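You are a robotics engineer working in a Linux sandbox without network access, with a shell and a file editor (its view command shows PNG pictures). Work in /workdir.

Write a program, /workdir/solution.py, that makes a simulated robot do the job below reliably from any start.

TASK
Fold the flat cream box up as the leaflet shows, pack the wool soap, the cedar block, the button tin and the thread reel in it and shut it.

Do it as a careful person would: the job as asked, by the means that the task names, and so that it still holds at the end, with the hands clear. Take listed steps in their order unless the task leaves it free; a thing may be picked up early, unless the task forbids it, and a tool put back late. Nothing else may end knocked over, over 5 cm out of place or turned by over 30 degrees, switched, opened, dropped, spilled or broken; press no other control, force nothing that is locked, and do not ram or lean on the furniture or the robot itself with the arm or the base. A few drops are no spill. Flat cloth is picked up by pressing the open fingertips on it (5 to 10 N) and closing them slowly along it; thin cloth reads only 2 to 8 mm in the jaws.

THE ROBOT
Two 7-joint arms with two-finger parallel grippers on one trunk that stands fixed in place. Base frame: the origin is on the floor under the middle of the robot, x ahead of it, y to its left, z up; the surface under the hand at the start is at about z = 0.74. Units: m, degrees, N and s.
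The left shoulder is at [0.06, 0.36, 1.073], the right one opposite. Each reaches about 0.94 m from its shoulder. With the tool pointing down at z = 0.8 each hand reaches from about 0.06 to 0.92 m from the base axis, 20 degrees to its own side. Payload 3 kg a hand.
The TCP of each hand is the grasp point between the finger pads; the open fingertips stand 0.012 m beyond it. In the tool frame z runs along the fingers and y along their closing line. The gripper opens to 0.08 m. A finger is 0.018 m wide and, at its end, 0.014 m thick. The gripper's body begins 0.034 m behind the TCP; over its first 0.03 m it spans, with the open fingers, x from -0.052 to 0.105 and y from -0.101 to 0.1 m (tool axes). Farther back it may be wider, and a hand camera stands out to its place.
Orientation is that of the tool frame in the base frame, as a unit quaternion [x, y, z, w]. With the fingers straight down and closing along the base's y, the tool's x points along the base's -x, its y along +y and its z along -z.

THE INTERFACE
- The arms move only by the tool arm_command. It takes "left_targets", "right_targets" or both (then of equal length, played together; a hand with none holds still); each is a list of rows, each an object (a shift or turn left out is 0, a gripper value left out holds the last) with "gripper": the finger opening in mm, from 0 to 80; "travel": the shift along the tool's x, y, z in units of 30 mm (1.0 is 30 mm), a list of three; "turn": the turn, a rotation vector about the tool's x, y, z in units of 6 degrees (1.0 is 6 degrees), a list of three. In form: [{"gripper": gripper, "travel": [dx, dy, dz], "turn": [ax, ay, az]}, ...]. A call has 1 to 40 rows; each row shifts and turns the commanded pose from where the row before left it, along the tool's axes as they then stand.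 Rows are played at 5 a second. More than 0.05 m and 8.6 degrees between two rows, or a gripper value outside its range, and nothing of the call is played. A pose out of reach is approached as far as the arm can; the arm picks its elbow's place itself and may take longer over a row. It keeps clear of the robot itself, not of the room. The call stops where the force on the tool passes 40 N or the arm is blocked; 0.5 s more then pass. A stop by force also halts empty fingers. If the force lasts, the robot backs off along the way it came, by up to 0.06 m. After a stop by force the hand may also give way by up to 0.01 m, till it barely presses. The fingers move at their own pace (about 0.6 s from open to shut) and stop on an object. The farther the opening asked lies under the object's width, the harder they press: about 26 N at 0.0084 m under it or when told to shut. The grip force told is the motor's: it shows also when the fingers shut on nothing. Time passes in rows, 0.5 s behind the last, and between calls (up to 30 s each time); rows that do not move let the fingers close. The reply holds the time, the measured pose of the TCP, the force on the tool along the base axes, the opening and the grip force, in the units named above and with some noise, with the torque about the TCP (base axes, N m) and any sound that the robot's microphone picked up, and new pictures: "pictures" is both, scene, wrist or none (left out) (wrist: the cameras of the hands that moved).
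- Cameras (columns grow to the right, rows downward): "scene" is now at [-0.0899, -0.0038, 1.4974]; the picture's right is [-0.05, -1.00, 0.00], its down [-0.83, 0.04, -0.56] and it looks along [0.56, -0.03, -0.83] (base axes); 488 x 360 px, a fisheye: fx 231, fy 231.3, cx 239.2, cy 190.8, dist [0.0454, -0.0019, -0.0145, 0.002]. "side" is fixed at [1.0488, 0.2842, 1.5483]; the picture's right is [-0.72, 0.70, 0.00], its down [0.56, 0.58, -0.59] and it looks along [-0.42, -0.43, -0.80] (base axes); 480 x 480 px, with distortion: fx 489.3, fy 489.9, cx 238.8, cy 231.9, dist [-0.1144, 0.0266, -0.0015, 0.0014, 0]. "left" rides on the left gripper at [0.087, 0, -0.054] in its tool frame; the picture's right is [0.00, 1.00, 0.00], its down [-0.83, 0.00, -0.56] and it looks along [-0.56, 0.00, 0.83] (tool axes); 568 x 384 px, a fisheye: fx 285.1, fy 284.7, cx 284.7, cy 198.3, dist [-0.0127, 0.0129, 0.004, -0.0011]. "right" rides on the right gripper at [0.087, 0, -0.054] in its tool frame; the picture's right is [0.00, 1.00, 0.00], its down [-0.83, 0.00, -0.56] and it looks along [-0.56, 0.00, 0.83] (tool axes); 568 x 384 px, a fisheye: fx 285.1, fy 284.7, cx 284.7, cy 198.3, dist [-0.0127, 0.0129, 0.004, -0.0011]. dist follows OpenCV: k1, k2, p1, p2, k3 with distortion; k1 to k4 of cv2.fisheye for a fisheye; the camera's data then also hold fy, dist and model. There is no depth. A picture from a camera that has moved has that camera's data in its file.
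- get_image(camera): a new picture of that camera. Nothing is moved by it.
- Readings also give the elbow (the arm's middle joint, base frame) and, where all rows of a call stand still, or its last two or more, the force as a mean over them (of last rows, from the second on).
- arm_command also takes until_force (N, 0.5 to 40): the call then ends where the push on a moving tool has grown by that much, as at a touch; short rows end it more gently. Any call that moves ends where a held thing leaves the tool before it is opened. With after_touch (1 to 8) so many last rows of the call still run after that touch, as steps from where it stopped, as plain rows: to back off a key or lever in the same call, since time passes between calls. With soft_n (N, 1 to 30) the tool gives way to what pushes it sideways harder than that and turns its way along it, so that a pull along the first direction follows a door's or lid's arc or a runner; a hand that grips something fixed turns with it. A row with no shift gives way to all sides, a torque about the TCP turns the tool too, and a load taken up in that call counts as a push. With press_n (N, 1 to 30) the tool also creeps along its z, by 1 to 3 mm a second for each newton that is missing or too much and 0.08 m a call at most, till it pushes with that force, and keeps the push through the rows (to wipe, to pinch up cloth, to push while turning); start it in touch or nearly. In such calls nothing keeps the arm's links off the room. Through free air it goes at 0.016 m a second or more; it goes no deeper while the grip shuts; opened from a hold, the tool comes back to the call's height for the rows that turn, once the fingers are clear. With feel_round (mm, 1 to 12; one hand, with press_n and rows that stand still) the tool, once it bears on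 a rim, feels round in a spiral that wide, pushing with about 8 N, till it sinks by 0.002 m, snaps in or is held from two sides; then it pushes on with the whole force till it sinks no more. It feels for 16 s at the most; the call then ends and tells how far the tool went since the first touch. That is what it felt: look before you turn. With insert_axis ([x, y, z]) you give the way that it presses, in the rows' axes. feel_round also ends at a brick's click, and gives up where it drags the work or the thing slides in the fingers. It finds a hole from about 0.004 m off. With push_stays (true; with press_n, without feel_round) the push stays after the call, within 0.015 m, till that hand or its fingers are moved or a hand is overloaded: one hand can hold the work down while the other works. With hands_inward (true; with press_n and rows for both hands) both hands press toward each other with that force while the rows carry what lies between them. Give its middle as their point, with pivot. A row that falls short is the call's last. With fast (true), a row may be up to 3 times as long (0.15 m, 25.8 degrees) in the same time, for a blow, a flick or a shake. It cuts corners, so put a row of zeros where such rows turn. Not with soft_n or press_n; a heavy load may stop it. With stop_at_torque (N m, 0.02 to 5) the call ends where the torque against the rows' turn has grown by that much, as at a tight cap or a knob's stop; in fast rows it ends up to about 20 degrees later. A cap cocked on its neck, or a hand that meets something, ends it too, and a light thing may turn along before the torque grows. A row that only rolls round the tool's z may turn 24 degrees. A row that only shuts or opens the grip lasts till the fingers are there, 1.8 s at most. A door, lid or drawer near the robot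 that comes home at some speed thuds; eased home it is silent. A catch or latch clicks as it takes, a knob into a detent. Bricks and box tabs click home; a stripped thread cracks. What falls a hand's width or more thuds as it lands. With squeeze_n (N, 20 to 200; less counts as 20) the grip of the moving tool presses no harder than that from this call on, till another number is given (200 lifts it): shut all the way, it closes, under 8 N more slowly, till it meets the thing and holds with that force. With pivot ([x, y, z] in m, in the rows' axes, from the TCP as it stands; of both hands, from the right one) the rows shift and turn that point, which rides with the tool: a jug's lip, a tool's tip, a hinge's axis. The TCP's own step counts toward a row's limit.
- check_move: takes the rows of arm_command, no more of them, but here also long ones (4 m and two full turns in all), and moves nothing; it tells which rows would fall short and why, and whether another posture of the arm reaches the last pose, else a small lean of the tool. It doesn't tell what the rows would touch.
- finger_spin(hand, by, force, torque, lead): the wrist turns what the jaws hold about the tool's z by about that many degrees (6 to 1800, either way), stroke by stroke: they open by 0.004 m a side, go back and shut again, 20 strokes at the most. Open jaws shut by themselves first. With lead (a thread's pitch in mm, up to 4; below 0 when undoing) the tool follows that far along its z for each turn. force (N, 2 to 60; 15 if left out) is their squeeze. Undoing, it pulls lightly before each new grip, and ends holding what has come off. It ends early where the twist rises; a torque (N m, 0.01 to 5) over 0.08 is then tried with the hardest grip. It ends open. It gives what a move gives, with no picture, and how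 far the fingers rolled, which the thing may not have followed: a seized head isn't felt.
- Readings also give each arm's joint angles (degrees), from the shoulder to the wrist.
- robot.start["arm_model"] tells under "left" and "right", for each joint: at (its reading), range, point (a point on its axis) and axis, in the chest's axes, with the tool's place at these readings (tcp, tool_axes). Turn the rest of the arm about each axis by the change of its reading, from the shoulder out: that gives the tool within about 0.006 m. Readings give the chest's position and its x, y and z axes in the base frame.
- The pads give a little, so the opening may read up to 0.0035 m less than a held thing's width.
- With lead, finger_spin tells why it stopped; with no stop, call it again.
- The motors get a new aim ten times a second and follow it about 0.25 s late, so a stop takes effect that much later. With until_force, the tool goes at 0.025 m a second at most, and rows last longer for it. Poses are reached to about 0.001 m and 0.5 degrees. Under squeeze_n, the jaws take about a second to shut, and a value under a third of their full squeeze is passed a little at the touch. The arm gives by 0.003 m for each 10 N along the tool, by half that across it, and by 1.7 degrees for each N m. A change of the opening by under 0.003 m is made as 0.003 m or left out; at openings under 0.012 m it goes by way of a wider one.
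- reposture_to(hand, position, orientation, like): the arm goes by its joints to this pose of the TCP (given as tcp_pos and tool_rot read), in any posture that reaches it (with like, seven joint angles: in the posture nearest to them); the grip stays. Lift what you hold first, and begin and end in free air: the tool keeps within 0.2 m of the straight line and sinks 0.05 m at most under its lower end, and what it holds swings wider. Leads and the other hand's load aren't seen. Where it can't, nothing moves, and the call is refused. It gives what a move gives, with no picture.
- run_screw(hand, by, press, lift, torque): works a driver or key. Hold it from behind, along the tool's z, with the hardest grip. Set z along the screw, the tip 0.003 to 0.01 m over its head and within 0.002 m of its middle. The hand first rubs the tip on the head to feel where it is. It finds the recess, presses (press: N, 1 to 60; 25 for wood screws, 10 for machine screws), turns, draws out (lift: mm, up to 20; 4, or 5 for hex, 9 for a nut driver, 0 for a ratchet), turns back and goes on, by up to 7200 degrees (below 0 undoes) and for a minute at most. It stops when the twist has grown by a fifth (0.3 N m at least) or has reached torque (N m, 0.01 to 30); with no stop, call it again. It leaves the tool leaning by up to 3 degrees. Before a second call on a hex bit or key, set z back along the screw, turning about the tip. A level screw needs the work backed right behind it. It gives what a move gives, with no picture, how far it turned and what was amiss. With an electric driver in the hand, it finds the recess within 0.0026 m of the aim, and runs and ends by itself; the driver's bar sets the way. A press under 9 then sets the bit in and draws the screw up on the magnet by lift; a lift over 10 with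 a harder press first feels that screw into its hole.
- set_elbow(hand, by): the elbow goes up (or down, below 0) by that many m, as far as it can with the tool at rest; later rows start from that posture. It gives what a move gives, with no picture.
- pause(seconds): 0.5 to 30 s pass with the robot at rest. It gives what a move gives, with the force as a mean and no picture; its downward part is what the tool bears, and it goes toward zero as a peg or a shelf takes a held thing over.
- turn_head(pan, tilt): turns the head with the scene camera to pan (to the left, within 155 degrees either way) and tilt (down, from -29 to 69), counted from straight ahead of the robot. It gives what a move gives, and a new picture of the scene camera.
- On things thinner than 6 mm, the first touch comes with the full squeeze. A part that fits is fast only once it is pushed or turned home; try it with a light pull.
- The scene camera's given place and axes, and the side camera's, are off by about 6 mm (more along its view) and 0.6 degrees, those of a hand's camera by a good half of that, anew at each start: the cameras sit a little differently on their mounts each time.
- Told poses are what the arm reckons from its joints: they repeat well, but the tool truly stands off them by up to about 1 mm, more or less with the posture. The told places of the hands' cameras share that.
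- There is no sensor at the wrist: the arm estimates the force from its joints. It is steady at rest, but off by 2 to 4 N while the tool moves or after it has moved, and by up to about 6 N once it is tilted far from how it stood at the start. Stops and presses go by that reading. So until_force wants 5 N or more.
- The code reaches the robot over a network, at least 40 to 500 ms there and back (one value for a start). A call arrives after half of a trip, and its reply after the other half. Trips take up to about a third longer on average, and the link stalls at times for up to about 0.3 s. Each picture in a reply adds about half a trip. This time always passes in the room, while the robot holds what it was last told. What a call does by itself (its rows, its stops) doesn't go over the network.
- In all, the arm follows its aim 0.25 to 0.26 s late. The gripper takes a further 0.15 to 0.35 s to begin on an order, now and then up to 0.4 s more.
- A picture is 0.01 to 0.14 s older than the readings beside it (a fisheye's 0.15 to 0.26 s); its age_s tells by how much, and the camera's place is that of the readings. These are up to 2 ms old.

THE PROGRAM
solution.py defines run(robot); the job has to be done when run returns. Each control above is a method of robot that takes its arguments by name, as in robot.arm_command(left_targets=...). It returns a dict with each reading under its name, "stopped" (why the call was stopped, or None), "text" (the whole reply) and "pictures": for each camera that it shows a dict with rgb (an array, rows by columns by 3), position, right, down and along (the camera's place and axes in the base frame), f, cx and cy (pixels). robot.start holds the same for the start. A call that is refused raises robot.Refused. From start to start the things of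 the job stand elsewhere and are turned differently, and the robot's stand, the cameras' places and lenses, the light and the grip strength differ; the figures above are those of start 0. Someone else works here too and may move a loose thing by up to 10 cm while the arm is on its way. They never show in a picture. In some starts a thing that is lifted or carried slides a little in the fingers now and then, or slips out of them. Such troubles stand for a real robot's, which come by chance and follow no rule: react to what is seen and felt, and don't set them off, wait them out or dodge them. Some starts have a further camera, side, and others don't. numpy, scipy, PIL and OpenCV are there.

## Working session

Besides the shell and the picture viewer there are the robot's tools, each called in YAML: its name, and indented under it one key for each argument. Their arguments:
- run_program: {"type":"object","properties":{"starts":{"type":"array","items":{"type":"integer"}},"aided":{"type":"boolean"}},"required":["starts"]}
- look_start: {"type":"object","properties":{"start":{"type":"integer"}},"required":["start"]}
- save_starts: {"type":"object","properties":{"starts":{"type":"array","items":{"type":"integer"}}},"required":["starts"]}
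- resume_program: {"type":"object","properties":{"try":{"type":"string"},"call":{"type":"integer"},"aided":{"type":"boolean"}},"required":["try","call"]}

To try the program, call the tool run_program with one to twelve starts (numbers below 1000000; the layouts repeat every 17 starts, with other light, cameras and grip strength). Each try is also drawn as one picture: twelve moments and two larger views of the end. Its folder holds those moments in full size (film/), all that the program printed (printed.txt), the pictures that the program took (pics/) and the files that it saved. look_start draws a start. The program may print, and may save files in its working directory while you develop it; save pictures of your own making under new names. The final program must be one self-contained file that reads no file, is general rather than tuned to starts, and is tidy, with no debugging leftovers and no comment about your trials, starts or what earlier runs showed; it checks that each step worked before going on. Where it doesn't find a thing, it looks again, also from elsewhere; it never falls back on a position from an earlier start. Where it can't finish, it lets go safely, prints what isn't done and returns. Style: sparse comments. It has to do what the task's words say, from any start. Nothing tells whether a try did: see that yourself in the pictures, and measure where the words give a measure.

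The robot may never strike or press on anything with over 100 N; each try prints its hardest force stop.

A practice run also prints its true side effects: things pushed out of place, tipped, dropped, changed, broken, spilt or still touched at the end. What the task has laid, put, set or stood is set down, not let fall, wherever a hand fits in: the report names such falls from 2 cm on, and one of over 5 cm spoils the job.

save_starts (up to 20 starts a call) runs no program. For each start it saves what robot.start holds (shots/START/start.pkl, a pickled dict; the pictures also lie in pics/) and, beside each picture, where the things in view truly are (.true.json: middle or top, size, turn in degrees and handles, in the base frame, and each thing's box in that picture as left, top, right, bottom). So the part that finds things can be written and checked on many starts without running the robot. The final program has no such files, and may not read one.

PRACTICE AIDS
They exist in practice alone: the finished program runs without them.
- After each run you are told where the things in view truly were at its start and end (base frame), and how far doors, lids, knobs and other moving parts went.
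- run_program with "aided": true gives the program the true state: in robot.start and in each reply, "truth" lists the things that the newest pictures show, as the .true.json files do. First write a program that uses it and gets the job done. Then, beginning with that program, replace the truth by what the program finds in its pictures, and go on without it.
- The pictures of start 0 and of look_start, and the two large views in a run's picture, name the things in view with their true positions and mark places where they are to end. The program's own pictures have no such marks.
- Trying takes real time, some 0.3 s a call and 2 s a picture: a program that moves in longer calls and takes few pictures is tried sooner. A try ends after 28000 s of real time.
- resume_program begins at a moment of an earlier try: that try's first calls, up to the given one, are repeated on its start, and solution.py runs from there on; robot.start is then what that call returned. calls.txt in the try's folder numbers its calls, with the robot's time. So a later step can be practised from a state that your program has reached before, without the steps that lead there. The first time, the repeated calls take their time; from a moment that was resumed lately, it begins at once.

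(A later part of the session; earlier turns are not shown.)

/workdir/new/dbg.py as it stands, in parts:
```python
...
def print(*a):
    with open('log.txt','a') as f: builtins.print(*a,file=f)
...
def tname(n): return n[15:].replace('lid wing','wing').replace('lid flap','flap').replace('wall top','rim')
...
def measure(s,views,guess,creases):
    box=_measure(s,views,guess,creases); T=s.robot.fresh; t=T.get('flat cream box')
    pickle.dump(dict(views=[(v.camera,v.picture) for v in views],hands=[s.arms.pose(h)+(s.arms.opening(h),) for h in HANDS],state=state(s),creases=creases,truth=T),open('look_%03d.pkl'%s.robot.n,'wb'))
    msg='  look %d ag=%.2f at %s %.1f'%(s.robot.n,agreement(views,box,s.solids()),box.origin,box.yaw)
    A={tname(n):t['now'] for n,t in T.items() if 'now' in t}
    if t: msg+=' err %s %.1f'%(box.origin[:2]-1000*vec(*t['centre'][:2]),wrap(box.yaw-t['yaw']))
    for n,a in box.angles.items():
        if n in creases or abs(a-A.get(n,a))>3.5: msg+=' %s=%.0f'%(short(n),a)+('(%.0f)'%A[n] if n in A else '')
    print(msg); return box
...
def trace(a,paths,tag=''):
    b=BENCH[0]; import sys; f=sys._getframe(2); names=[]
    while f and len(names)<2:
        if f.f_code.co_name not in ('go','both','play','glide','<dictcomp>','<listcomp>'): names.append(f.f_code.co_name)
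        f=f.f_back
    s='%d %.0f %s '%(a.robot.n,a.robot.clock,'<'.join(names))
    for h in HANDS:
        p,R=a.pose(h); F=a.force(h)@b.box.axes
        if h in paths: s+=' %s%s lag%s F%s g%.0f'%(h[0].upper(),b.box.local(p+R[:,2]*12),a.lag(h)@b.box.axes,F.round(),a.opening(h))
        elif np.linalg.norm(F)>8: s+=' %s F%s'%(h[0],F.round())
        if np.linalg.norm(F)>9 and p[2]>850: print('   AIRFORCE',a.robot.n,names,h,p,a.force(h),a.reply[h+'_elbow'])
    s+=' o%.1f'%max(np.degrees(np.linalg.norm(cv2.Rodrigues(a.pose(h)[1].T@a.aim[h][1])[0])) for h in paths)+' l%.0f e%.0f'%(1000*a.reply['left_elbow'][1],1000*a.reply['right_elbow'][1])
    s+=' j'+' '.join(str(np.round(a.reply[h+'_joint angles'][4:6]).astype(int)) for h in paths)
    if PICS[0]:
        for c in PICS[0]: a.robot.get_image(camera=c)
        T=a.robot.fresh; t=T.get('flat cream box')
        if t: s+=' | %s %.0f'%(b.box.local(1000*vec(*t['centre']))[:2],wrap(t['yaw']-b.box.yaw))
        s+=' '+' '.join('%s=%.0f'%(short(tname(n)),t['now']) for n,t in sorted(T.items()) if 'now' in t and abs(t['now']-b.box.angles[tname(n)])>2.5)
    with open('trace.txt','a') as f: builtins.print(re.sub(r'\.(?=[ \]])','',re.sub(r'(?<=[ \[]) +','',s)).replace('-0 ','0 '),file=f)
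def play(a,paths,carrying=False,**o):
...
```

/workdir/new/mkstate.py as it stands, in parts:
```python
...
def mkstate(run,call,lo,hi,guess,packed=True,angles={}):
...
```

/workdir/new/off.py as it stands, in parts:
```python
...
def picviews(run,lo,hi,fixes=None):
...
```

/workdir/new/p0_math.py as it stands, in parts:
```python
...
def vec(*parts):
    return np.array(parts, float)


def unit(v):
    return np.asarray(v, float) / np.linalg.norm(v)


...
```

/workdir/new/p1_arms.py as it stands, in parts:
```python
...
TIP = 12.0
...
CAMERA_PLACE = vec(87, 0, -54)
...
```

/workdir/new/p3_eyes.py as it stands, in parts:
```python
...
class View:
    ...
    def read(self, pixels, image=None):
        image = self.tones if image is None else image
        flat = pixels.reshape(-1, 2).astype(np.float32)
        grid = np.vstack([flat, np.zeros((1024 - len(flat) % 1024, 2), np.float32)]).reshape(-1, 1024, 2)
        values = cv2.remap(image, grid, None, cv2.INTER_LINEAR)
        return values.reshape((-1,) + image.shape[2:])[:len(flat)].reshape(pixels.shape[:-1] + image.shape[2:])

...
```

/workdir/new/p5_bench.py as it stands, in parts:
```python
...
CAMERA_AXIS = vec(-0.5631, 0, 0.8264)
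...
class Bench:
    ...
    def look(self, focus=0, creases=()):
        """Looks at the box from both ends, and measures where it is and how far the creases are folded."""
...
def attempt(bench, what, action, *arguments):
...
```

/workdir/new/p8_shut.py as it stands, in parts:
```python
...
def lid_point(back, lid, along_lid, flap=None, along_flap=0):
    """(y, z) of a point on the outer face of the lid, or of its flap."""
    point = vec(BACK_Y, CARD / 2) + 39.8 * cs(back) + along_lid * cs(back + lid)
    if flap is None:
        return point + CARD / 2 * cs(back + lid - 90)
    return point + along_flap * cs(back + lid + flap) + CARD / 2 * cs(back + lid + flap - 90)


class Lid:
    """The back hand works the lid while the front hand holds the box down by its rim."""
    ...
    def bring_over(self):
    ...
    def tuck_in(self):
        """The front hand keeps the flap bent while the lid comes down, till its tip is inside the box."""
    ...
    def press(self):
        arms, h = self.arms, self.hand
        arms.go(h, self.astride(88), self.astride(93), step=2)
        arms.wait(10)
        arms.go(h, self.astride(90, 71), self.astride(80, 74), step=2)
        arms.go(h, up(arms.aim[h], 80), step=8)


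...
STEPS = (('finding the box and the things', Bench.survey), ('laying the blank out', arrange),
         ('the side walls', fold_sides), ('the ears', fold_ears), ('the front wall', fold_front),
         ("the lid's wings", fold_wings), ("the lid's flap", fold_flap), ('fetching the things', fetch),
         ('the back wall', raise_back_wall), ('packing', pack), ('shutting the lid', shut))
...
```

```bash
cd /workdir/new; cat > extra.py <<'E'
def shut1(b):
    PICS[0]=('scene',); SPLIT[0]=0
    lid=Lid(b)
    def action():
        lid.bring_over(); lid.tuck_in(); b.robot.get_image(camera=b.front); lid.press()
    attempt(b,'shut',action); PICS[0]=None
    b.look(40,{'back wall': (0, 87), 'lid': (0, 96)})
STAGES=[s for _,s in STEPS]+[shut1]
E
./bld 147_start135 536 shut1 shut1
```

```text
(no output)
```

resume_program:
  try: "147_start135"
  call: 536
  aided: true

```text
start 135: the program ran to its end; ended at 965 s after 63 calls; force stops 1, the hardest at 40 N; side effects: none; picture: runs/148_start135/film.png
truly, at the start (base frame, m): flat cream box middle [0.567, 0.008, 0.741], turned -179.0 degrees; wool soap middle [0.74, 0.134, 0.749], turned 75.0 degrees; flat cream box inside top [0.567, 0.006, 0.743], turned -179.0 degrees; cedar block middle [0.742, -0.042, 0.749], turned -28.0 degrees; button tin middle [0.409, 0.18, 0.749], turned 114.0 degrees; thread reel middle [0.373, -0.077, 0.75], turned -69.0 degrees; flat cream box left lid wing middle [0.662, -0.16, 0.741], turned to 0.0 degrees (shut 90.0, open 0.0); box leaflet middle [0.586, -0.394, 0.873], turned 169.0 degrees; flat cream box lid middle [0.571, -0.159, 0.741], turned to -0.0 degrees (shut 90.0, open 0.0); flat cream box lid flap middle [0.573, -0.236, 0.741],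 turned to 0.0 degrees (shut 90.0, open 0.0); flat cream box left back ear middle [0.67, -0.075, 0.741], turned to 0.0 degrees (shut 90.0, open 0.0); flat cream box back wall middle [0.569, -0.079, 0.741], turned to -0.0 degrees (shut 90.0, open 0.0); flat cream box right lid wing middle [0.48, -0.164, 0.741], turned to 0.0 degrees (shut 90.0, open 0.0); flat cream box left side middle [0.668, 0.01, 0.741], turned to 0.0 degrees (shut 90.0, open 0.0); flat cream box inner wall middle [0.564, 0.139, 0.741], turned to 0.0 degrees (shut 90.0, open 0.0); flat cream box wall top middle [0.565, 0.117, 0.741], turned to -0.0 degrees (shut 90.0, open 0.0)
truly, at the end (base frame, m): flat cream box middle [0.582, 0.122, 0.741], turned -176.0 degrees; wool soap middle [0.546, 0.128, 0.752], turned 4.0 degrees; flat cream box inside top [0.582, 0.12, 0.743], turned -176.0 degrees; cedar block middle [0.617, 0.135, 0.752], turned 4.0 degrees; button tin middle [0.615, 0.089, 0.752], turned 118.0 degrees; thread reel middle [0.552, 0.085, 0.753], turned -65.0 degrees; flat cream box wall top middle [0.577, 0.185, 0.781], turned to 80.5 degrees (shut 90.0, open 0.0); flat cream box lid flap middle [0.578, 0.177, 0.769], turned to 87.0 degrees (shut 90.0, open 0.0); flat cream box lid middle [0.582, 0.114, 0.782], turned to 91.8 degrees (shut 90.0, open 0.0); flat cream box inner wall middle [0.578, 0.181, 0.762], turned to 98.3 degrees (shut 90.0, open 0.0); flat cream box front wall middle [0.577, 0.188, 0.761], turned to 89.3 degrees (shut 90.0, open 0.0); flat cream box left front ear middle [0.635, 0.189, 0.761], turned to 89.5 degrees (shut 90.0, open 0.0); flat cream box right front ear middle [0.521, 0.181, 0.76], turned to 89.5 degrees (shut 90.0, open 0.0); flat cream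 box back wall middle [0.586, 0.054, 0.761], turned to 86.6 degrees (shut 90.0, open 0.0); flat cream box left lid wing middle [0.657, 0.122, 0.768], turned to 95.5 degrees (shut 90.0, open 0.0); flat cream box right lid wing middle [0.506, 0.113, 0.768], turned to 95.3 degrees (shut 90.0, open 0.0)
truly, parts that move: flat cream box left lid wing turns from 90 (shut) to 0 (open) degrees: 0 at the start, 0 to 162 on the way, 95.5 at the end; flat cream box lid turns from 90 (shut) to 0 (open) degrees: -0 at the start, -0 to 91.8 on the way, 91.8 at the end; flat cream box lid flap turns from 90 (shut) to 0 (open) degrees: 0 at the start, 0 to 96.5 on the way, 87 at the end; flat cream box left back ear turns from 90 (shut) to 0 (open) degrees: 0 at the start, -37.5 to 154.9 on the way, 89.2 at the end; flat cream box back wall turns from 90 (shut) to 0 (open) degrees: -0 at the start, -0.1 to 90.6 on the way, 86.6 at the end; flat cream box right lid wing turns from 90 (shut) to 0 (open) degrees: 0 at the start, 0 to 161.3 on the way, 95.3 at the end; flat cream box left side turns from 90 (shut) to 0 (open) degrees: 0 at the start, 0 to 148.7 on the way, 88.3 at the end; flat cream box inner wall turns from 90 (shut) to 0 (open) degrees: 0 at the start, -0.9 to 108.6 on the way, 98.3 at the end
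```

```bash
cd /workdir/runs/148_start135; cat log.txt; cut -c1-230 trace.txt
```

```text
  look 599 ag=0.74 at [581.3 121.9 741.3] 184.0 err [-0.7 -0.1] -0.0 back=87(87) lid=93(92) flap=47(87)
## shut1 call 599 t 964.8
538 896 come_down<hold L[0.4 -72.5 168.5] lag[-0.1 0.1 -0.6] F[1 2 0] g70 o0.2 l403 e-297 j[-4 34] | [-0.2 0 ] 0 flap=44
540 898 come_down<hold L[0.6 -85.6 163.4] lag[0.3 0.5 0.4] F[2 3 1] g70 o0.2 l458 e-297 j[4 29] | [-0.2 0 ] 0 flap=44
542 899 come_down<hold L[1 -99.1 157.7] lag[1 0.9 0.2] F[2 3 1] g70 o0.2 l529 e-297 j[8 27] | [-0.2 0 ] 0 flap=44
544 901 set_elbow left [0.2151, 0.4338, 1.3511] [-49.1, 21.2, 56.1, 133.8, 41.5, 35.2, -116.6]
545 902 come_down<hold L[1 -60.4 101.9] lag[1 -0.4 -0.6] F[3 1 2] g70 o0.3 l446 e-297 j[39 24] | [-0.2 0 ] 0 flap=44
547 903 come_down<hold L[0.7 -60 101.7] lag[0.7 -0.1 -0.8] F[2 1 2] g70 o0.3 l446 e-297 j[39 24] | [-0.2 0 ] 0 flap=44
549 906 come_down<hold L[-0.4 -60.6 56.3] lag[-0.4 -0.6 0.8] F[2 1 1] g70 o0.3 l457 e-297 j[37 20] | [-0.2 0 ] 0 flap=44
551 907 hold<bring_over L[0.9 -60 46.3] lag[-0.1 -0.9 4.9] F[4 1 13] g70 o0.3 l460 e-297 j[37 18] | [-0.2 0 ] 0 flap=44
553 909 bring_over<action l F[4 0 13] R[0.3 187.3 176.9] lag[0 -0.3 0.1] F[1 0 0] g80 o0.1 l460 e-321 j[0 48] | [-0.2 0 ] 0 flap=44
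555 910 bring_over<action l F[4 1 13] R[0.6 233.9 176.7] lag[-0.2 -0.6 -0.3] F[3 -1 1] g80 o0.5 l460 e-342 j[18 45] | [-0.2 0 ] 0 flap=44
557 912 bring_over<action l F[4 0 13] R[0.4 270.2 177 ] lag[0.1 0.1 -0.2] F[2 0 0] g80 o0.1 l460 e-354 j[31 42] | [-0.2 0 ] 0 flap=44
559 914 bring_over<action l F[4 -1 13] R[0.6 264.1 100.9] lag[0.5 -0.3 -0.4] F[2 0 1] g0 o0.3 l459 e-357 j[36 32] | [-0.2 0 ] 0 flap=44
561 918 bring_over<action l F[4 0 14] R[-0.7 92 139.2] lag[-0.8 0.2 -0.1] F[0 1 1] g0 o0.3 l459 e-292 j[30 29] | [-0.2 0 ] 0 lid=10
563 921 bring_over<action l F[4 -1 13] R[-0.2 44.5 65.7] lag[-0.2 -0.2 1.1] F[1 0 4] g60 o0.3 l459 e-261 j[29 22] | [-0.2 0 ] 0 back=91 lid=52
565 922 bring_over<action l F[4 -1 13] R[0.3 44.6 54.1] lag[0.2 0.7 1.3] F[1 1 4] g60 o0.3 l459 e-260 j[29 21] | [-0.2 0 ] 0 back=91 lid=59
567 925 tuck_in<action L[-0.3 -98.5 96.4] lag[-0.4 -1 0.4] F[1 1 0] g70 o0.2 l412 e-259 j[29 25] | [-0.3 -1 ] 0 back=91 lid=60
569 928 tuck_in<action L[-0.7 -52.7 83 ] lag[-0.7 -2.8 1.3] F[0 -6 3] g70 o0.5 l391 e-260 j[24 21] | [-1.1 2.1] 0 back=85 lid=67 flap=87
571 930 tuck_in<action L[-0.9 -55.4 74.4] lag[-1 -2.9 1.7] F[1 -2 2] g70 R[-1.2 45.4 51.3] lag[-1.2 3.4 2.5] F[3 6 5] g61 o0.4 l394 e-257 j[28 21] [24 20] | [-1.1 2.1] 0 back=86 lid=68 flap=95
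573 931 tuck_in<action L[-0.6 -57.7 64.6] lag[-0.7 -2.7 1.1] F[2 -3 2] g70 R[-1.4 45.1 45.5] lag[-1.4 3.1 2.2] F[1 6 6] g61 o0.4 l396 e-257 j[28 20] [24 19] | [-1.1 2.1] 0 back=86 lid=73 flap=96
575 933 tuck_in<action L[-0.5 -59.9 57.7] lag[-0.6 -3.4 1.5] F[1 -3 2] g70 R[-1.4 45.5 40.8] lag[-1.4 3.5 1.8] F[2 7 4] g61 o0.4 l398 e-256 j[28 20] [23 18] | [-1.1 2.1] 0 back=85 lid=80 flap=88
577 934 tuck_in<action L[-0.4 -60.4 51.6] lag[-0.4 -3.2 0.7] F[1 -4 2] g70 R[-1.3 45 37.7] lag[-1.3 3 1.9] F[1 6 5] g61 o0.4 l399 e-256 j[28 20] [23 18] | [-1.1 2.1] 0 back=85 lid=82 flap=91
579 936 tuck_in<action L[-0.3 -61.1 48.6] lag[-0.4 -3.4 1 ] F[1 -3 2] g70 R[-1.1 44.7 35.3] lag[-1.1 2.6 2.6] F[1 6 7] g61 o0.4 l400 e-255 j[28 20] [23 17] | [-1.1 2.1] 0 back=86 lid=85 flap=90
581 938 tuck_in<action L[-0.2 -93 58.2] lag[-0.2 -0.7 0.4] F[2 3 0] g70 o0.1 l432 e-256 j[26 19] | [-0.3 -1 ] 0 back=86 lid=85 flap=90
584 940 press<action R[-0.3 41.2 28.5] lag[-0.3 -0.7 3.3] F[4 -1 8] g61 o0.5 l432 e-255 j[28 19] | [-0.3 -2 ] 0 back=86 lid=91 flap=88
587 954 press<action R[0.3 48 36.8] lag[0.2 0 1.1] F[1 0 -1] g60 o0.2 l432 e-259 j[28 20] | [-0.3 -1 ] 0 back=87 lid=92 flap=87
589 956 press<action R[0.3 47.9 116 ] lag[0.2 -0.1 0.3] F[1 1 -1] g60 o0.2 l432 e-269 j[28 26] | [-0.3 -1 ] 0 back=87 lid=92 flap=87
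591 958 ease_off<attempt L[-0.5 -94.2 62.8] lag[-0.3 -1.2 0.7] F[2 2 -0] g70 R[0.1 47.9 121 ] lag[-0.2 0 1 ] F[2 0 -1] g60 o0.2 l431 e-270 j[26 20] [28 27] | [-0.3 -1 ] 0 back=87 lid=92 flap=87
593 959 fly<look L[-0.3 -94.2 169.6] lag[-0.1 -1.2 0.6] F[1 1 -0] g70 R[0.1 47.8 169.7] lag[-0.2 -0.1 0.7] F[2 0 -0] g60 o0.2 l393 e-276 j[34 35] [28 31]
594 961 fly<look L[-0.5 -61.5 177.8] lag[-0.6 -1.5 0.4] F[2 1 -2] g80 R[1.2 78.7 171.3] lag[-0.2 0.3 -0.2] F[2 0 1] g80 o0.4 l352 e-283 j[-11 43] [14 43]
595 962 fly<look L[-0.5 -61 178 ] lag[-0.5 -1 0.6] F[2 2 -2] g80 R[0.8 109.2 175.2] lag[-0.5 -0.1 1 ] F[1 -1 0] g80 o0.4 l352 e-285 j[-11 43] [0 50]
596 964 fly<look L[-0.4 -61.1 178 ] lag[-0.4 -1.1 0.6] F[2 2 -2] g80 R[-0.1 132.5 177.2] lag[-0.6 0.1 0.7] F[1 -2 -0] g80 o0.4 l352 e-288 j[-11 43] [-10 51]
597 965 fly<look L[-0.4 -61.1 178 ] lag[-0.4 -1.1 0.6] F[2 2 -2] g80 R[-0.5 139.7 178.1] lag[-0.5 -0.3 0.7] F[0 -2 -1] g80 o0.5 l352 e-289 j[-11 43] [-13 50]
```

```bash
cd /workdir/new; cat > belief.py <<'E'
from off import *
def belief(run,n):
    v,_=picviews(run,n,n+1); P=[]
    for x in v:
        p=x.picture; R=vec(p['right'],p['down'],p['along']).T@vec((0,1,0),(-0.8264,0,-0.5631),CAMERA_AXIS); P.append((1000*vec(*p['position'])-R@CAMERA_PLACE,R))
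    y=unit((P[1][0]-P[0][0])*(1,1,0)); m=(P[0][0]+P[1][0])/2
    print(n,m-40*y,m+40*y,np.degrees(np.arctan2(-y[0],y[1])).round(1), [np.degrees(np.arctan2(-R[0,0],R[1,0])).round(1) for p,R in P])
for n in sys.argv[2:]: belief(sys.argv[1],int(n))
E
python3 belief.py 147_start135 546 568 590 626 639 658 689 720; ls ../runs/148_start135/pics | tail -4; python3 belief.py 148_start135 $(ls ../runs/148_start135/pics | tail -4 | head -1 | cut -c1-3)
```

```text
546 [582.1 120.9 927.9] [587.1  41.1 927.9] -176.4 [np.float64(4.0), np.float64(-176.1)]
568 [581.4 121.2 927.9] [586.7  41.4 927.9] -176.2 [np.float64(3.8), np.float64(-176.0)]
590 [581.4 120.8 928.4] [587.2  41.  928.4] -175.8 [np.float64(3.8), np.float64(-176.2)]
626 [581.7 121.4 928.5] [587.   41.5 928.5] -176.2 [np.float64(4.0), np.float64(-176.1)]
639 [581.7 121.4 928.3] [586.5  41.6 928.3] -176.5 [np.float64(3.7), np.float64(-176.4)]
658 [582.3 113.2 973.9] [588.2  33.5 973.9] -175.7 [np.float64(4.4), np.float64(-175.9)]
689 [581.2 123.7 973.3] [586.7  43.9 973.3] -176.0 [np.float64(4.0), np.float64(-175.8)]
720 [581.7 124.  972.6] [587.6  44.2 972.6] -175.7 [np.float64(4.8), np.float64(-175.0)]
654_left.json
654_left.png
655_right.json
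655_right.png
654 [581.9 121.9 930. ] [586.9  42.1 930. ] -176.4 [np.float64(4.0), np.float64(-176.1)]
```

```bash
cd /workdir/new; cat ../runs/147_start997/printed.txt; grep -n pause ../runs/147_start997/calls.txt | tail -3; grep -n get_image ../runs/147_start997/calls.txt | tail -12 | tr '\n' ';'; ls ../runs/147_start997/pics/*.png | tail -12 | xargs -n1 basename | tr '\n' ' '; tail -80 ../runs/147_start997/calls.txt | awk '{printf "%s:%s%s ",$1,$2,($4=="arm_command"?"":"/"$4)}'; cat ed.py
```

```text
sliding the blank: stopped in row 4 (right hand): the force on the tool passed its limit at 40 N (the readings are from after the stop); the commanded pose is now the measured one
folding the right wing: stopped in row 10 (right hand): the force on the tool passed its limit at 40 N (the readings are from after the stop); the commanded pose is now the measured one
shutting the lid: stopped in row 6 (left hand): the force on the tool passed its limit at 40 N (the readings are from after the stop); the commanded pose is now the measured one
458:458 828.2 s pause
506:506 925.5 s pause
650:650 1186.3 s pause
565:565 1025.1 s get_image;575:575 1045.6 s get_image;581:581 1053.4 s get_image;582:582 1053.9 s get_image;586:586 1064.4 s get_image;596:596 1085.6 s get_image;603:603 1096.1 s get_image;604:604 1096.6 s get_image;625:625 1130.5 s get_image;626:626 1130.9 s get_image;660:660 1202.3 s get_image;661:661 1202.7 s get_image;619_left.png 630_left.png 636_left.png 637_right.png 641_left.png 652_left.png 659_left.png 660_right.png 681_left.png 682_right.png 718_left.png 719_right.png 585:1064.1 586:1064.4/get_image 587:1066.2 588:1068.8 589:1070.7 590:1072.5 591:1077.7 592:1080.5 593:1081.9 594:1083.9 595:1085.3 596:1085.6/get_image 597:1086.8 598:1088.4 599:1090.7 600:1092.3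 601:1094.5 602:1095.8/reposture_to 603:1096.1/get_image 604:1096.6/get_image 605:1099.3 606:1100.5 607:1101.9 608:1103.1 609:1104.1 610:1107.0 611:1108.7 612:1110.3 613:1111.9 614:1114.1 615:1116.0 616:1117.9 617:1119.3 618:1121.0 619:1122.8 620:1124.8 621:1126.2 622:1127.5 623:1129.0 624:1130.2 625:1130.5/get_image 626:1130.9/get_image 627:1133.8 628:1135.0 629:1136.3 630:1137.5 631:1138.5 632:1141.4 633:1143.0 634:1144.5 635:1146.2 636:1147.5 637:1149.4 638:1153.1 639:1156.3 640:1157.9 641:1160.5 642:1163.5 643:1165.1 644:1166.7 645:1168.1 646:1169.5 647:1170.9 648:1173.7 649:1175.5 650:1186.3/pause 651:1188.8 652:1191.6 653:1192.6 654:1194.4 655:1196.1 656:1197.8 657:1199.2 658:1200.6 659:1202.0/reposture_to 660:1202.3/get_image 661:1202.7/get_image 662:1205.7 663:1207.4 664:1208.8 def sub(f,a,b):
    import glob
    f=glob.glob('/workdir/new/'+f+'*.py')[0]
    s=open(f).read(); assert s.count(a)==1,(f,a,s.count(a)); open(f,'w').write(s.replace(a,b))
```

```bash
cd /workdir/new; python3 belief.py 147_start997 636 659 681; python3 - <<'E'
s=open('dbg.py').read()
s=s.replace("""    with open('trace.txt','a') as f: builtins.print(re.sub(""","""        A={tname(n):t['now'] for n,t in T.items() if 'now' in t}
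        if A.get('lid',0)>40 and 'flap' in A and 'back wall' in A: s+=' TIP%s'%lid_point(A['back wall'],A['lid'],121,A['flap'],30.7)
    with open('trace.txt','a') as f: builtins.print(re.sub(""")
open('dbg.py','w').write(s)
E
python3 - <<'E'
import glob,cv2,numpy as np
f=sorted(glob.glob('/workdir/runs/147_start997/pics/*.png'))[-6:]
ims=[]
for x in f:
    i=cv2.imread(x); cv2.putText(i,x.split('/')[-1],(5,20),0,0.6,(0,255,255),2); ims.append(i)
cv2.imwrite('/tmp/m.png',np.hstack([np.vstack(ims[k:k+2]) for k in range(0,6,2)]))
E
```

```text
636 [573.5  65.3 926.6] [575.6 -14.7 926.6] -178.5 [np.float64(1.5), np.float64(-178.8)]
659 [573.1  65.4 926.1] [575.1 -14.6 926.1] -178.5 [np.float64(1.2), np.float64(-178.4)]
681 [573.3  65.2 926.2] [575.  -14.8 926.2] -178.8 [np.float64(1.5), np.float64(-178.6)]
```

View /tmp/m.png

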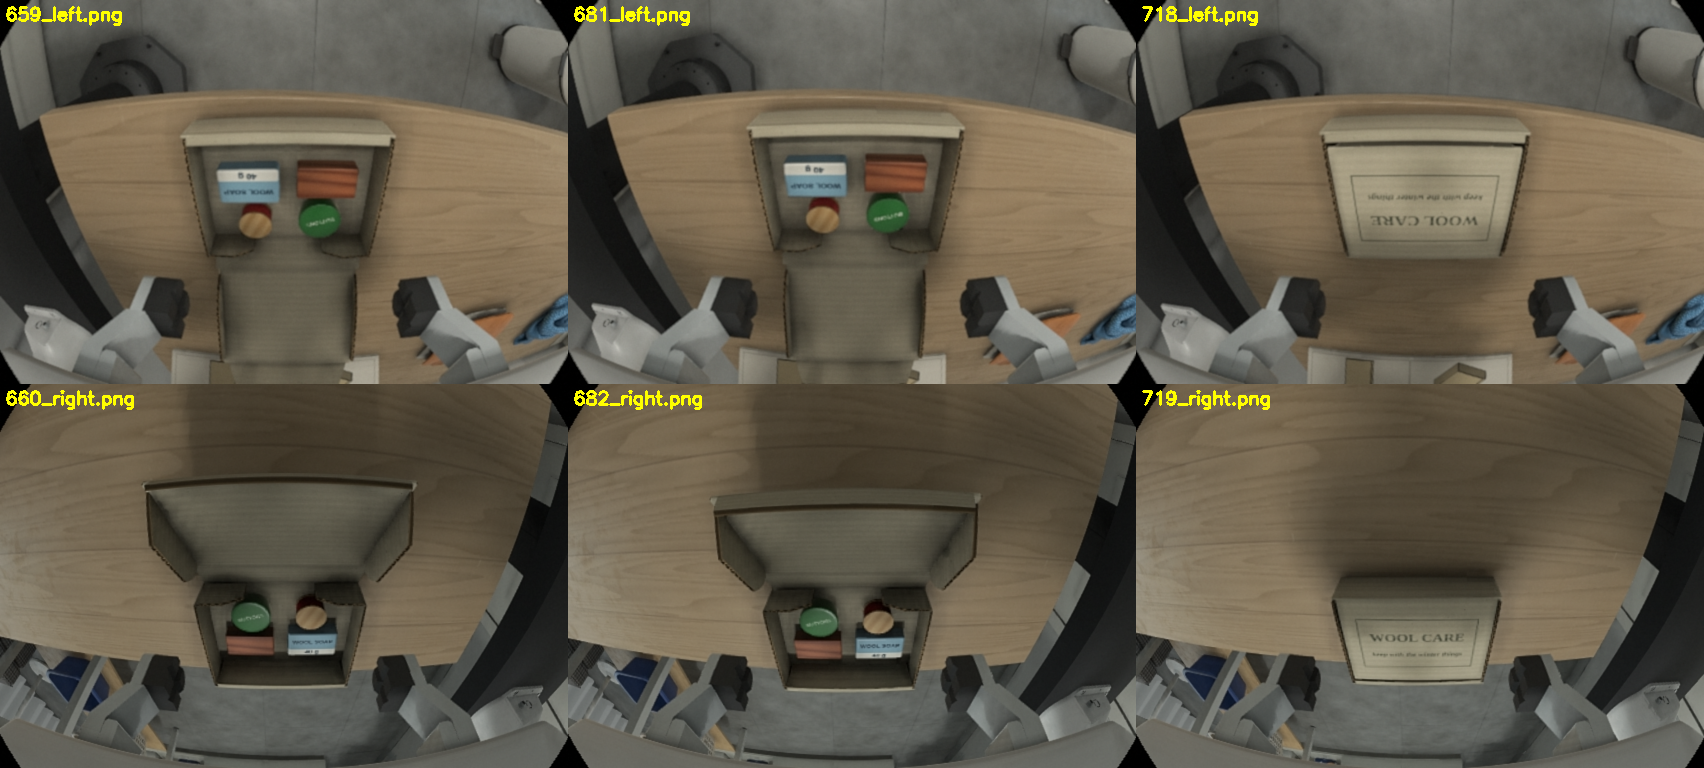

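```bash
cd /workdir/new; python3 mkstate.py 147_start997 604 659 660 573 65 181; ./bld 147_start997 604 shut1 shut1
```

```text
0.5839827023237247 0.7432970247693368 [573.1  65.4 740.6] 181.36654988892735 {'front wall': 89, 'rim': 82, 'inner wall': 97, 'back wall': 36, 'lid': 0, 'flap': 47, 'right tab': 0, 'right side': 91, 'right back ear': 89, 'right front ear': 90, 'right wing': 96, 'left tab': 0, 'left side': 89, 'left back ear': 88, 'left front ear': 90, 'left wing': 99}
```

resume_program:
  try: "147_start997"
  call: 604
  aided: true

```text
start 997: the program ran to its end; ended at 1181 s after 63 calls; force stops 2, the hardest at 40 N; side effects: none; picture: runs/149_start997/film.png
truly, at the start (base frame, m): flat cream box middle [0.568, -0.014, 0.741], turned -156.0 degrees; wool soap middle [0.827, -0.049, 0.749], turned -120.0 degrees; flat cream box inside top [0.569, -0.016, 0.743], turned -156.0 degrees; cedar block middle [0.77, 0.067, 0.749], turned -134.0 degrees; button tin middle [0.406, -0.09, 0.749], turned -109.0 degrees; thread reel middle [0.355, -0.213, 0.75], turned -114.0 degrees; box leaflet middle [0.56, -0.425, 0.873], turned 179.0 degrees; flat cream box left front ear middle [0.626, 0.106, 0.741], turned to -0.0 degrees (shut 90.0, open 0.0); flat cream box inner wall middle [0.515, 0.106, 0.741], turned to 0.0 degrees (shut 90.0, open 0.0); flat cream box wall top middle [0.524, 0.086, 0.741], turned to -0.0 degrees (shut 90.0, open 0.0); flat cream box right lid wing middle [0.552, -0.207, 0.741], turned to 0.0 degrees (shut 90.0, open 0.0); flat cream box front wall middle [0.534, 0.065, 0.741], turned to -0.0 degrees (shut 90.0, open 0.0); flat cream box left side middle [0.661, 0.026, 0.741], turned to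 0.0 degrees (shut 90.0, open 0.0); flat cream box lid flap middle [0.666, -0.238, 0.741], turned to 0.0 degrees (shut 90.0, open 0.0); flat cream box right back ear middle [0.51, -0.133, 0.741], turned to 0.0 degrees (shut 90.0, open 0.0); flat cream box lid middle [0.635, -0.168, 0.741], turned to -0.0 degrees (shut 90.0, open 0.0)
truly, at the end (base frame, m): flat cream box middle [0.573, 0.068, 0.741], turned -178.0 degrees; wool soap middle [0.537, 0.075, 0.752], turned -178.0 degrees; flat cream box inside top [0.573, 0.066, 0.743], turned -178.0 degrees; cedar block middle [0.609, 0.08, 0.752], turned -179.0 degrees; button tin middle [0.606, 0.036, 0.752], turned -163.0 degrees; thread reel middle [0.542, 0.032, 0.753], turned -113.0 degrees; flat cream box wall top middle [0.571, 0.131, 0.781], turned to 80.8 degrees (shut 90.0, open 0.0); flat cream box lid middle [0.573, 0.06, 0.781], turned to 92.6 degrees (shut 90.0, open 0.0); flat cream box lid flap middle [0.572, 0.123, 0.767], turned to 86.5 degrees (shut 90.0, open 0.0); flat cream box inner wall middle [0.571, 0.127, 0.762], turned to 98.0 degrees (shut 90.0, open 0.0); flat cream box front wall middle [0.571, 0.134, 0.761], turned to 89.3 degrees (shut 90.0, open 0.0); flat cream box left front ear middle [0.629, 0.133, 0.761], turned to 89.5 degrees (shut 90.0, open 0.0); flat cream box right front ear middle [0.514, 0.129, 0.761], turned to 89.5 degrees (shut 90.0, open 0.0); flat cream box back wall middle [0.575, 0.0, 0.761], turned to 86.7 degrees (shut 90.0, open 0.0); flat cream box left lid wing middle [0.648, 0.065, 0.767], turned to 97.0 degrees (shut 90.0, open 0.0); flat cream box right lid wing middle [0.497, 0.061, 0.767], turned to 95.0 degrees (shut 90.0, open 0.0)
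truly, parts that move: flat cream box left front ear turns from 90 (shut) to 0 (open) degrees: -0 at the start, -27.9 to 155.4 on the way, 89.5 at the end; flat cream box inner wall turns from 90 (shut) to 0 (open) degrees: 0 at the start, 0 to 103.2 on the way, 98 at the end; flat cream box wall top turns from 90 (shut) to 0 (open) degrees: -0 at the start, -0 to 98.7 on the way, 80.8 at the end; flat cream box right lid wing turns from 90 (shut) to 0 (open) degrees: 0 at the start, 0 to 160.2 on the way, 95 at the end; flat cream box front wall turns from 90 (shut) to 0 (open) degrees: -0 at the start, -0 to 90.7 on the way, 89.3 at the end; flat cream box left side turns from 90 (shut) to 0 (open) degrees: 0 at the start, 0 to 146.3 on the way, 88.3 at the end; flat cream box lid flap turns from 90 (shut) to 0 (open) degrees: 0 at the start, 0 to 107.6 on the way, 86.5 at the end; flat cream box right back ear turns from 90 (shut) to 0 (open) degrees: 0 at the start, -51.8 to 155.8 on the way, 89.3 at the end
```

```bash
cd /workdir/runs/149_start997; cat log.txt; sed -E 's/ o[0-9.]+ l[0-9]+ e-[0-9]+ j[^|]*/ /' trace.txt | sed -n '5,28p'
```

```text
  look 667 ag=0.71 at [573.2  67.4 740.6] 181.6 err [ 0.2 -0.6] -0.4 back=88(87) lid=93(93) flap=47(86)
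## shut1 call 667 t 1179.6
614 1106 come_down<hold L[0.5 -60 102.2] lag[0.6 -0.1 -0.3] F[-2 2 -1] g70 | [0.1 -0.6] 1 
616 1109 come_down<hold L[-1.1 -59.1 56 ] lag[-1 0.9 0.5] F[0 -1 2] g70 | [0.1 -0.6] 1 
618 1111 hold<bring_over L[-0.4 -58.9 47.6] lag[-1.4 0.2 6.2] F[-1 0 17] g70 | [0.1 -0.6] 1 
620 1113 bring_over<action l F[-1 0 18] R[1.1 187.5 174.5] lag[0.4 -0.6 0.1] F[-1 1 1] g79 | [0.1 -0.6] 1 
622 1115 bring_over<action l F[-2 0 16] R[0.8 236 174.7] lag[-0.1 0.2 0.3] F[1 1 -0] g79 | [0.1 -0.6] 1 
624 1117 bring_over<action l F[-1 0 17] R[0.6 272.4 174.8] lag[0.3 0.5 0.2] F[1 3 -0] g79 | [0.1 -0.6] 1 
626 1120 bring_over<action l F[-1 1 17] R[0.1 265.8 98.8] lag[0.1 0 -0.1] F[1 1 1] g0 | [0.1 -0.6] 1 
628 1124 bring_over<action l F[-1 0 17] R[-0.5 92.1 140.1] lag[-0.4 0.3 0.8] F[2 4 -1] g0 | [0.1 -0.6] 1 lid=9 flap=51
630 1127 bring_over<action l F[-1 1 18] R[-1 43.3 65.8] lag[-1 -1.3 1.1] F[-1 2 2] g60 | [0.1 -0.6] 1 back=91 lid=52 flap=51 TIP[-60.5 108.6]
632 1129 bring_over<action l F[-1 1 18] R[-0.9 43.4 54.1] lag[-0.9 -0.5 1.3] F[0 1 2] g60 | [0.1 -0.6] 1 back=91 lid=60 flap=51 TIP[-68.7 90.3]
634 1132 tuck_in<action L[-0.6 -97.7 96.1] lag[-0.5 -0.2 0 ] F[-2 0 -1] g70 | [0.1 -0.6] 1 back=91 lid=60 flap=51 TIP[-68.8 89.8]
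636 1136 tuck_in<action L[-1.8 -52.6 83 ] lag[-1.8 -2.8 1.3] F[2 -8 2] g70 | [-0.9 0.5] 1 back=85 lid=67 flap=94 TIP[-51.2 70 ]
638 1138 tuck_in<action L[-1.7 -53.8 73.9] lag[-1.7 -1.3 1.2] F[-1 -6 0] g70 R[-2.2 44.4 52 ] lag[-2.2 2.4 3.2] F[1 7 6] g61 | [-0.9 0.5] 1 back=87 lid=67 flap=105 TIP[-47.5 64.4]
640 1140 tuck_in<action L[-1.4 -56.2 64.8] lag[-1.3 -1.3 1.3] F[0 -5 0] g70 R[-2.2 44.2 46.1] lag[-2.2 2.2 2.8] F[2 8 6] g60 | [-0.9 0.5] 1 back=88 lid=72 flap=108 TIP[-48 53.5]
642 1142 tuck_in<action L[-0.7 -58.2 56.4] lag[-0.7 -1.9 0.2] F[0 -6 0] g70 R[-2.6 44 42.7] lag[-2.5 2 3.7] F[0 8 6] g60 | [-0.9 0.5] 1 back=87 lid=76 flap=106 TIP[-49.2 46.4]
644 1144 tuck_in<action L[-1.5 -58.3 51.2] lag[-1.5 -1.2 0.3] F[0 -5 1] g70 R[-2.6 43.9 40.3] lag[-2.5 1.9 4.5] F[0 7 6] g61 | [-0.9 0.5] 1 back=86 lid=79 flap=106 TIP[-48.6 41 ]
646 1145 tuck_in<action L[-1.1 -59.4 48.1] lag[-1 -1.8 0.5] F[-1 -6 0] g70 R[-2.5 43.9 37.2] lag[-2.4 1.9 4.6] F[1 8 8] g61 | [-0.9 0.5] 1 back=86 lid=83 flap=103 TIP[-49.5 33.9]
648 1149 tuck_in<action L[-0.5 -91.9 58.2] lag[-0.5 0.4 0.4] F[-1 0 -1] g70 | [0.1 -2.6] 1 back=86 lid=85 flap=90 TIP[-56.5 30.9]
651 1151 press<action R[-1.3 41 27.8] lag[-1.2 -0.9 2.6] F[-3 2 3] g60 | [0.1 -2.6] 1 back=87 lid=92 flap=87 TIP[-55.9 13.9]
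654 1165 press<action R[-0.3 47.4 36.8] lag[-0.3 -0.5 1.1] F[0 2 -3] g60 | [0.1 -2.6] 1 back=87 lid=93 flap=86 TIP[-55.8 12.2]
656 1168 press<action R[-0.8 47.5 116.7] lag[-0.8 -0.4 1 ] F[-1 2 -3] g60 | [0.1 -2.6] 1 back=87 lid=93 flap=86 TIP[-55.8 12.2]
658 1170 ease_off<attempt L[-0.5 -91.8 63 ] lag[-0.2 0.1 0.8] F[-2 -1 -1] g70 R[-2 47.4 121.8] lag[-1.2 -0.2 1.1] F[1 3 -0] g60 | [0.1 -2.6] 1 back=87 lid=93 flap=86 TIP[-55.8 12.2]
660 1172 fly<look L[-0.7 -92.3 166.8] lag[-0.4 -0.4 -0.4] F[-3 1 -2] g70 R[-1.8 47.5 168.3] lag[-1 -0.1 1.1] F[1 2 0] g60 
661 1174 fly<look L[-1.2 -60.3 176 ] lag[-1.2 -0.3 0.5] F[3 -1 -1] g80 R[0 78 170.9] lag[-0.6 -0.2 1.1] F[0 -1 0] g79 
```

```bash
cd /workdir/runs; grep -h "40 N" 1[0-4][0-9]_*/printed.txt 1[0-4][0-9]_*/log.txt | grep -v STOP | sed -E 's/: the force on.*//' | sort | uniq -c | sort -rn | head -30; grep -l "wing: stopped in row" */log.txt | tail; for f in $(grep -l "wing: stopped in row" */log.txt | tail -4); do echo $f; grep -B4 -A2 "wing: stopped in row" $f | cut -c1-170; done
```

```text
      6 folding the right side: stopped in row 10 (left hand)
      5 folding the right wing: stopped in row 10 (right hand)
      2 shutting the lid: stopped in row 3 (right hand)
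      2 raising the back wall: stopped in row 3 (left hand)
      1 sliding the blank: stopped in row 8 (left hand)
      1 sliding the blank: stopped in row 5 (left hand)
      1 sliding the blank: stopped in row 4 (right hand)
      1 sliding the blank: stopped in row 13 (left hand)
      1 sliding the blank: stopped in row 12 (right hand)
      1 shutting the lid: stopped in row 6 (left hand)
      1 rolling the front wall: stopped in row 4 (right hand)
      1 rolling the front wall: stopped in row 2 (left hand)
      1 rolling the front wall: stopped in row 1 (right hand)
      1 rolling the front wall: stopped in row 1 (left hand)
      1 folding the right side: stopped in row 9 (left hand)
      1 folding the right side: stopped in row 8 (left hand)
      1 folding the right side: stopped in row 3 (left hand)
      1   INSPECT 405 cedar block [-163.   27.] -40 None e[0. 0.] z9 tilt 180
118_start67/log.txt
118_start67/log.txt
  look 270 ag=0.73 at [575.5 118.9 739.9] 180.7 err [-0.5 -0.1] -0.3 front=89(89) rim=88(80) inner=80(98)
## fold_front call 270 t 547.4
  look 275 ag=0.75 at [575.8 118.3 739.9] 180.7 err [-0.2 -0.7] -0.3
   STOP 288 stopped in row 10 (right hand): the force on the tool passed its limit at 40 N (the readings are from after th
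folding the right wing: stopped in row 10 (right hand): the force on the tool passed its limit at 40 N (the readings are from after the stop); the commanded pose is now t
  look 296 ag=0.74 at [579.  120.  739.9] 182.9 err [ 0. -1.] -0.1 Rwing=12
  look 313 ag=0.74 at [578.9 119.7 739.9] 183.1 err [-0.1 -1.3] 0.1 Rwing=94
```

```bash
cd /workdir/runs; ls 118_start67/state*; sed -E 's/ o[0-9.]+ l[0-9]+ e-[0-9]+.*//' 118_start67/trace.txt | awk '$1>=278 && $1<=310'; grep -l "side: stopped in row 10" */printed.txt */log.txt;  grep -l "wing: stopped in row 10" */printed.txt
```

```text
118_start67/state_113.pkl
118_start67/state_161.pkl
118_start67/state_208.pkl
118_start67/state_270.pkl
118_start67/state_335.pkl
118_start67/state_361.pkl
118_start67/state_40.pkl
118_start67/state_400.pkl
118_start67/state_490.pkl
118_start67/state_523.pkl
278 565 come_down<pin L[-13.9 133.2 14.3] lag[0.1 -0.3 0.5] F[0 -1 1] g80
279 568 pin<action L[-13.2 133.3 5.8] lag[-2.7 -0.3 11.6] F[2 -4 24] g80
280 570 come_down<feel_edge l F[2 -4 24] R[124.4 219.5 112.9] lag[0.7 0.3 0.3] F[3 0 0] g0
281 572 come_down<feel_edge l F[2 -5 24] R[123.8 179.3 58.3] lag[0.1 0.1 0.7] F[3 -1 0] g0
282 575 come_down<feel_edge l F[2 -4 25] R[123.3 178.4 10.3] lag[-0.4 -0.8 -0.3] F[2 -1 2] g0
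283 576 feel_edge<lift l F[1 -4 24] R[122.9 179.4 3.1] lag[-1 0.2 1.6] F[3 0 6] g0
284 578 feel_edge<lift l F[1 -4 24] R[120.4 179.4 2.9] lag[2.7 -0.1 0.9] F[9 0 8] g0
285 579 feel_edge<lift l F[1 -3 24] R[120.3 179.4 3 ] lag[3.4 -0.2 0.6] F[11 0 7] g0
286 582 lift<action l F[-1 -2 23] R[113.6 179.6 17.6] lag[3.3 0.1 -1.9] F[10 1 -1] g0
287 583 lift<action l F[0 -4 24] R[126.7 191.7 16.7] lag[0.3 -0.8 -0.1] F[3 -1 -0] g0
288 586 push_over<action R[119.8 192.9 3.1] lag[0 0 0] F[3 0 3] g0
289 588 ease_off<attempt L[-14.1 133.1 6.1] lag[-0.3 -0.2 0.1] F[-1 -2 0] g80 R[119.9 192.9 3.2] lag[0.1 0 0.1] F[3 -1 0] g16
290 589 ease_off<attempt L[-14.8 133.1 9.1] lag[-0.7 0 -1 ] F[0 -1 -1] g80 R[120.7 192.9 7.2] lag[0.8 0 0 ] F[3 -1 -0] g16
291 591 fly<look L[-14.5 132.9 137.8] lag[-0.4 -0.2 -1 ] F[-2 -1 -2] g80 R[120.8 192.8 138.2] lag[0.9 -0.1 -0.6] F[3 -1 -1] g16
292 594 fly<look L[-0.5 50.2 172.2] lag[-0.5 0.2 -0.9] F[-1 -2 -0] g80 R[30.4 235.9 163.9] lag[0.4 0.1 -0.4] F[1 -1 0] g80
293 596 fly<look L[-0.4 50.8 172.8] lag[-0.4 0.8 -0.2] F[0 -2 -1] g80 R[0.7 250.3 173.2] lag[0.7 0.3 0.1] F[2 0 1] g80
294 598 reposture_to right [0.2222, -0.3378, 1.356] [-7.9, 16.7, 32.2, 123.0, -13.0, 43.4, -58.0]
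297 601 come_down<pin L[-14.5 92.7 115.5] lag[-0.5 -0.7 -0.3] F[-1 0 0] g80
298 603 come_down<pin L[-13.9 132.9 60.1] lag[0.1 -0.5 -0.7] F[-1 0 -1] g80
299 606 come_down<pin L[-14 133.3 14.2] lag[-0.1 -0.1 0.4] F[-1 0 -0] g80
300 609 pin<action L[-13.9 133.2 5.8] lag[-3.4 -0.3 11.7] F[1 -5 22] g80
301 611 come_down<push_over l F[1 -5 22] R[125.9 232.1 114.3] lag[0.5 -0.4 0.5] F[2 -1 0] g0
302 613 come_down<push_over l F[1 -4 22] R[125.7 192.4 59 ] lag[0.2 -0.1 0.2] F[3 -1 0] g0
303 616 come_down<push_over l F[1 -5 22] R[125.6 192.2 12.1] lag[0.2 -0.3 0.3] F[3 -1 1] g0
304 618 push_over<action l F[0 -5 22] R[120 192.8 3.8] lag[2.5 0.1 0.1] F[7 -1 2] g0
305 624 push_over<action l F[0 -4 22] R[68.2 192 13.7] lag[-1.2 -0.4 3 ] F[2 -1 5] g0
307 637 push_over<action l F[0 -4 21] R[113.7 192.8 57.6] lag[0 0.3 -0.2] F[2 -2 -1] g0
308 638 ease_off<attempt L[-15 133.2 10.9] lag[-0.7 -0.4 1.1] F[-1 -1 -1] g80 R[113 192.7 61.7] lag[-0.7 -0.1 0.1] F[3 -1 -0] g0
309 641 fly<look L[-14 133.4 139.3] lag[0.3 -0.1 0.5] F[1 -1 -2] g80 R[113.7 192.8 138.5] lag[-0.1 0.1 -0.3] F[2 -1 0] g0
310 643 fly<look L[-0.4 50.6 173.2] lag[-0.4 0.7 0.1] F[-1 -1 0] g80 R[28.5 235.9 164.5] lag[0 0.3 0.2] F[2 -1 1] g80
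124_start115/printed.txt
147_start122/printed.txt
100_start22/log.txt
107_start33/log.txt
120_start66/log.txt
120_start70/log.txt
147_start122/printed.txt
147_start135/printed.txt
147_start992/printed.txt
147_start997/printed.txt
```

```bash
cd /workdir/new; python3 - <<'E'
from mkstate import *
mkstate('147_start135',602,658,659,(582,122,184),angles={'back wall':50,'lid':53,'flap':55})
E
./bld 147_start135 602 shut1 shut1
```

```text
0.5181897894637275 0.7407918566135563 [581.8 122.5 741.3] 184.03905759151115 {'front wall': 89, 'rim': 82, 'inner wall': 97, 'back wall': 54, 'lid': 53, 'flap': 33, 'right tab': 0, 'right side': 91, 'right back ear': 89, 'right front ear': 90, 'right wing': 96, 'left tab': 0, 'left side': 90, 'left back ear': 87, 'left front ear': 90, 'left wing': 98}
```

resume_program:
  try: "147_start135"
  call: 602
  aided: true

```text
start 135: the program ran to its end; ended at 1068 s after 52 calls; force stops 1, the hardest at 40 N; side effects: none; picture: runs/150_start135/film.png
truly, at the start (base frame, m): flat cream box middle [0.567, 0.008, 0.741], turned -179.0 degrees; wool soap middle [0.74, 0.134, 0.749], turned 75.0 degrees; flat cream box inside top [0.567, 0.006, 0.743], turned -179.0 degrees; cedar block middle [0.742, -0.042, 0.749], turned -28.0 degrees; button tin middle [0.409, 0.18, 0.749], turned 114.0 degrees; thread reel middle [0.373, -0.077, 0.75], turned -69.0 degrees; flat cream box left lid wing middle [0.662, -0.16, 0.741], turned to 0.0 degrees (shut 90.0, open 0.0); box leaflet middle [0.586, -0.394, 0.873], turned 169.0 degrees; flat cream box lid middle [0.571, -0.159, 0.741], turned to -0.0 degrees (shut 90.0, open 0.0); flat cream box lid flap middle [0.573, -0.236, 0.741], turned to 0.0 degrees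 (shut 90.0, open 0.0); flat cream box left back ear middle [0.67, -0.075, 0.741], turned to 0.0 degrees (shut 90.0, open 0.0); flat cream box back wall middle [0.569, -0.079, 0.741], turned to -0.0 degrees (shut 90.0, open 0.0); flat cream box right lid wing middle [0.48, -0.164, 0.741], turned to 0.0 degrees (shut 90.0, open 0.0); flat cream box left side middle [0.668, 0.01, 0.741], turned to 0.0 degrees (shut 90.0, open 0.0); flat cream box inner wall middle [0.564, 0.139, 0.741], turned to 0.0 degrees (shut 90.0, open 0.0); flat cream box wall top middle [0.565, 0.117, 0.741], turned to -0.0 degrees (shut 90.0, open 0.0)
truly, at the end (base frame, m): flat cream box middle [0.583, 0.129, 0.741], turned -176.0 degrees; wool soap middle [0.547, 0.133, 0.752], turned 4.0 degrees; flat cream box inside top [0.583, 0.127, 0.743], turned -176.0 degrees; cedar block middle [0.619, 0.141, 0.752], turned 4.0 degrees; button tin middle [0.617, 0.095, 0.752], turned 118.0 degrees; thread reel middle [0.553, 0.091, 0.753], turned -65.0 degrees; flat cream box lid flap middle [0.586, 0.084, 0.896], turned to 56.8 degrees (shut 90.0, open 0.0); flat cream box lid middle [0.588, 0.054, 0.832], turned to 53.3 degrees (shut 90.0, open 0.0); flat cream box right lid wing middle [0.512, 0.063, 0.83], turned to 95.2 degrees (shut 90.0, open 0.0); flat cream box left lid wing middle [0.663, 0.074, 0.83], turned to 91.9 degrees (shut 90.0, open 0.0); flat cream box wall top middle [0.579, 0.192, 0.781], turned to 80.5 degrees (shut 90.0, open 0.0); flat cream box inner wall middle [0.579, 0.188, 0.762], turned to 98.3 degrees (shut 90.0, open 0.0); flat cream box front wall middle [0.579, 0.196, 0.761], turned to 89.3 degrees (shut 90.0, open 0.0); flat cream box back wall middle [0.588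, 0.05, 0.757], turned to 51.6 degrees (shut 90.0, open 0.0); flat cream box right side middle [0.502, 0.123, 0.761], turned to 91.3 degrees (shut 90.0, open 0.0); flat cream box right back ear middle [0.529, 0.061, 0.76], turned to 88.6 degrees (shut 90.0, open 0.0)
truly, parts that move: flat cream box left lid wing turns from 90 (shut) to 0 (open) degrees: 0 at the start, 0 to 96.7 on the way, 91.9 at the end; flat cream box lid turns from 90 (shut) to 0 (open) degrees: -0 at the start, -0 to 88.9 on the way, 53.3 at the end; flat cream box lid flap turns from 90 (shut) to 0 (open) degrees: 0 at the start, 0 to 102 on the way, 56.8 at the end; flat cream box left back ear turns from 90 (shut) to 0 (open) degrees: 0 at the start, 0 to 90.1 on the way, 87.6 at the end; flat cream box back wall turns from 90 (shut) to 0 (open) degrees: -0 at the start, -0 to 90.6 on the way, 51.6 at the end; flat cream box right lid wing turns from 90 (shut) to 0 (open) degrees: 0 at the start, 0 to 96.3 on the way, 95.2 at the end; flat cream box left side turns from 90 (shut) to 0 (open) degrees: 0 at the start, 0 to 88.4 on the way, 88.4 at the end; flat cream box inner wall turns from 90 (shut) to 0 (open) degrees: 0 at the start, 0 to 98.4 on the way, 98.3 at the end
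```

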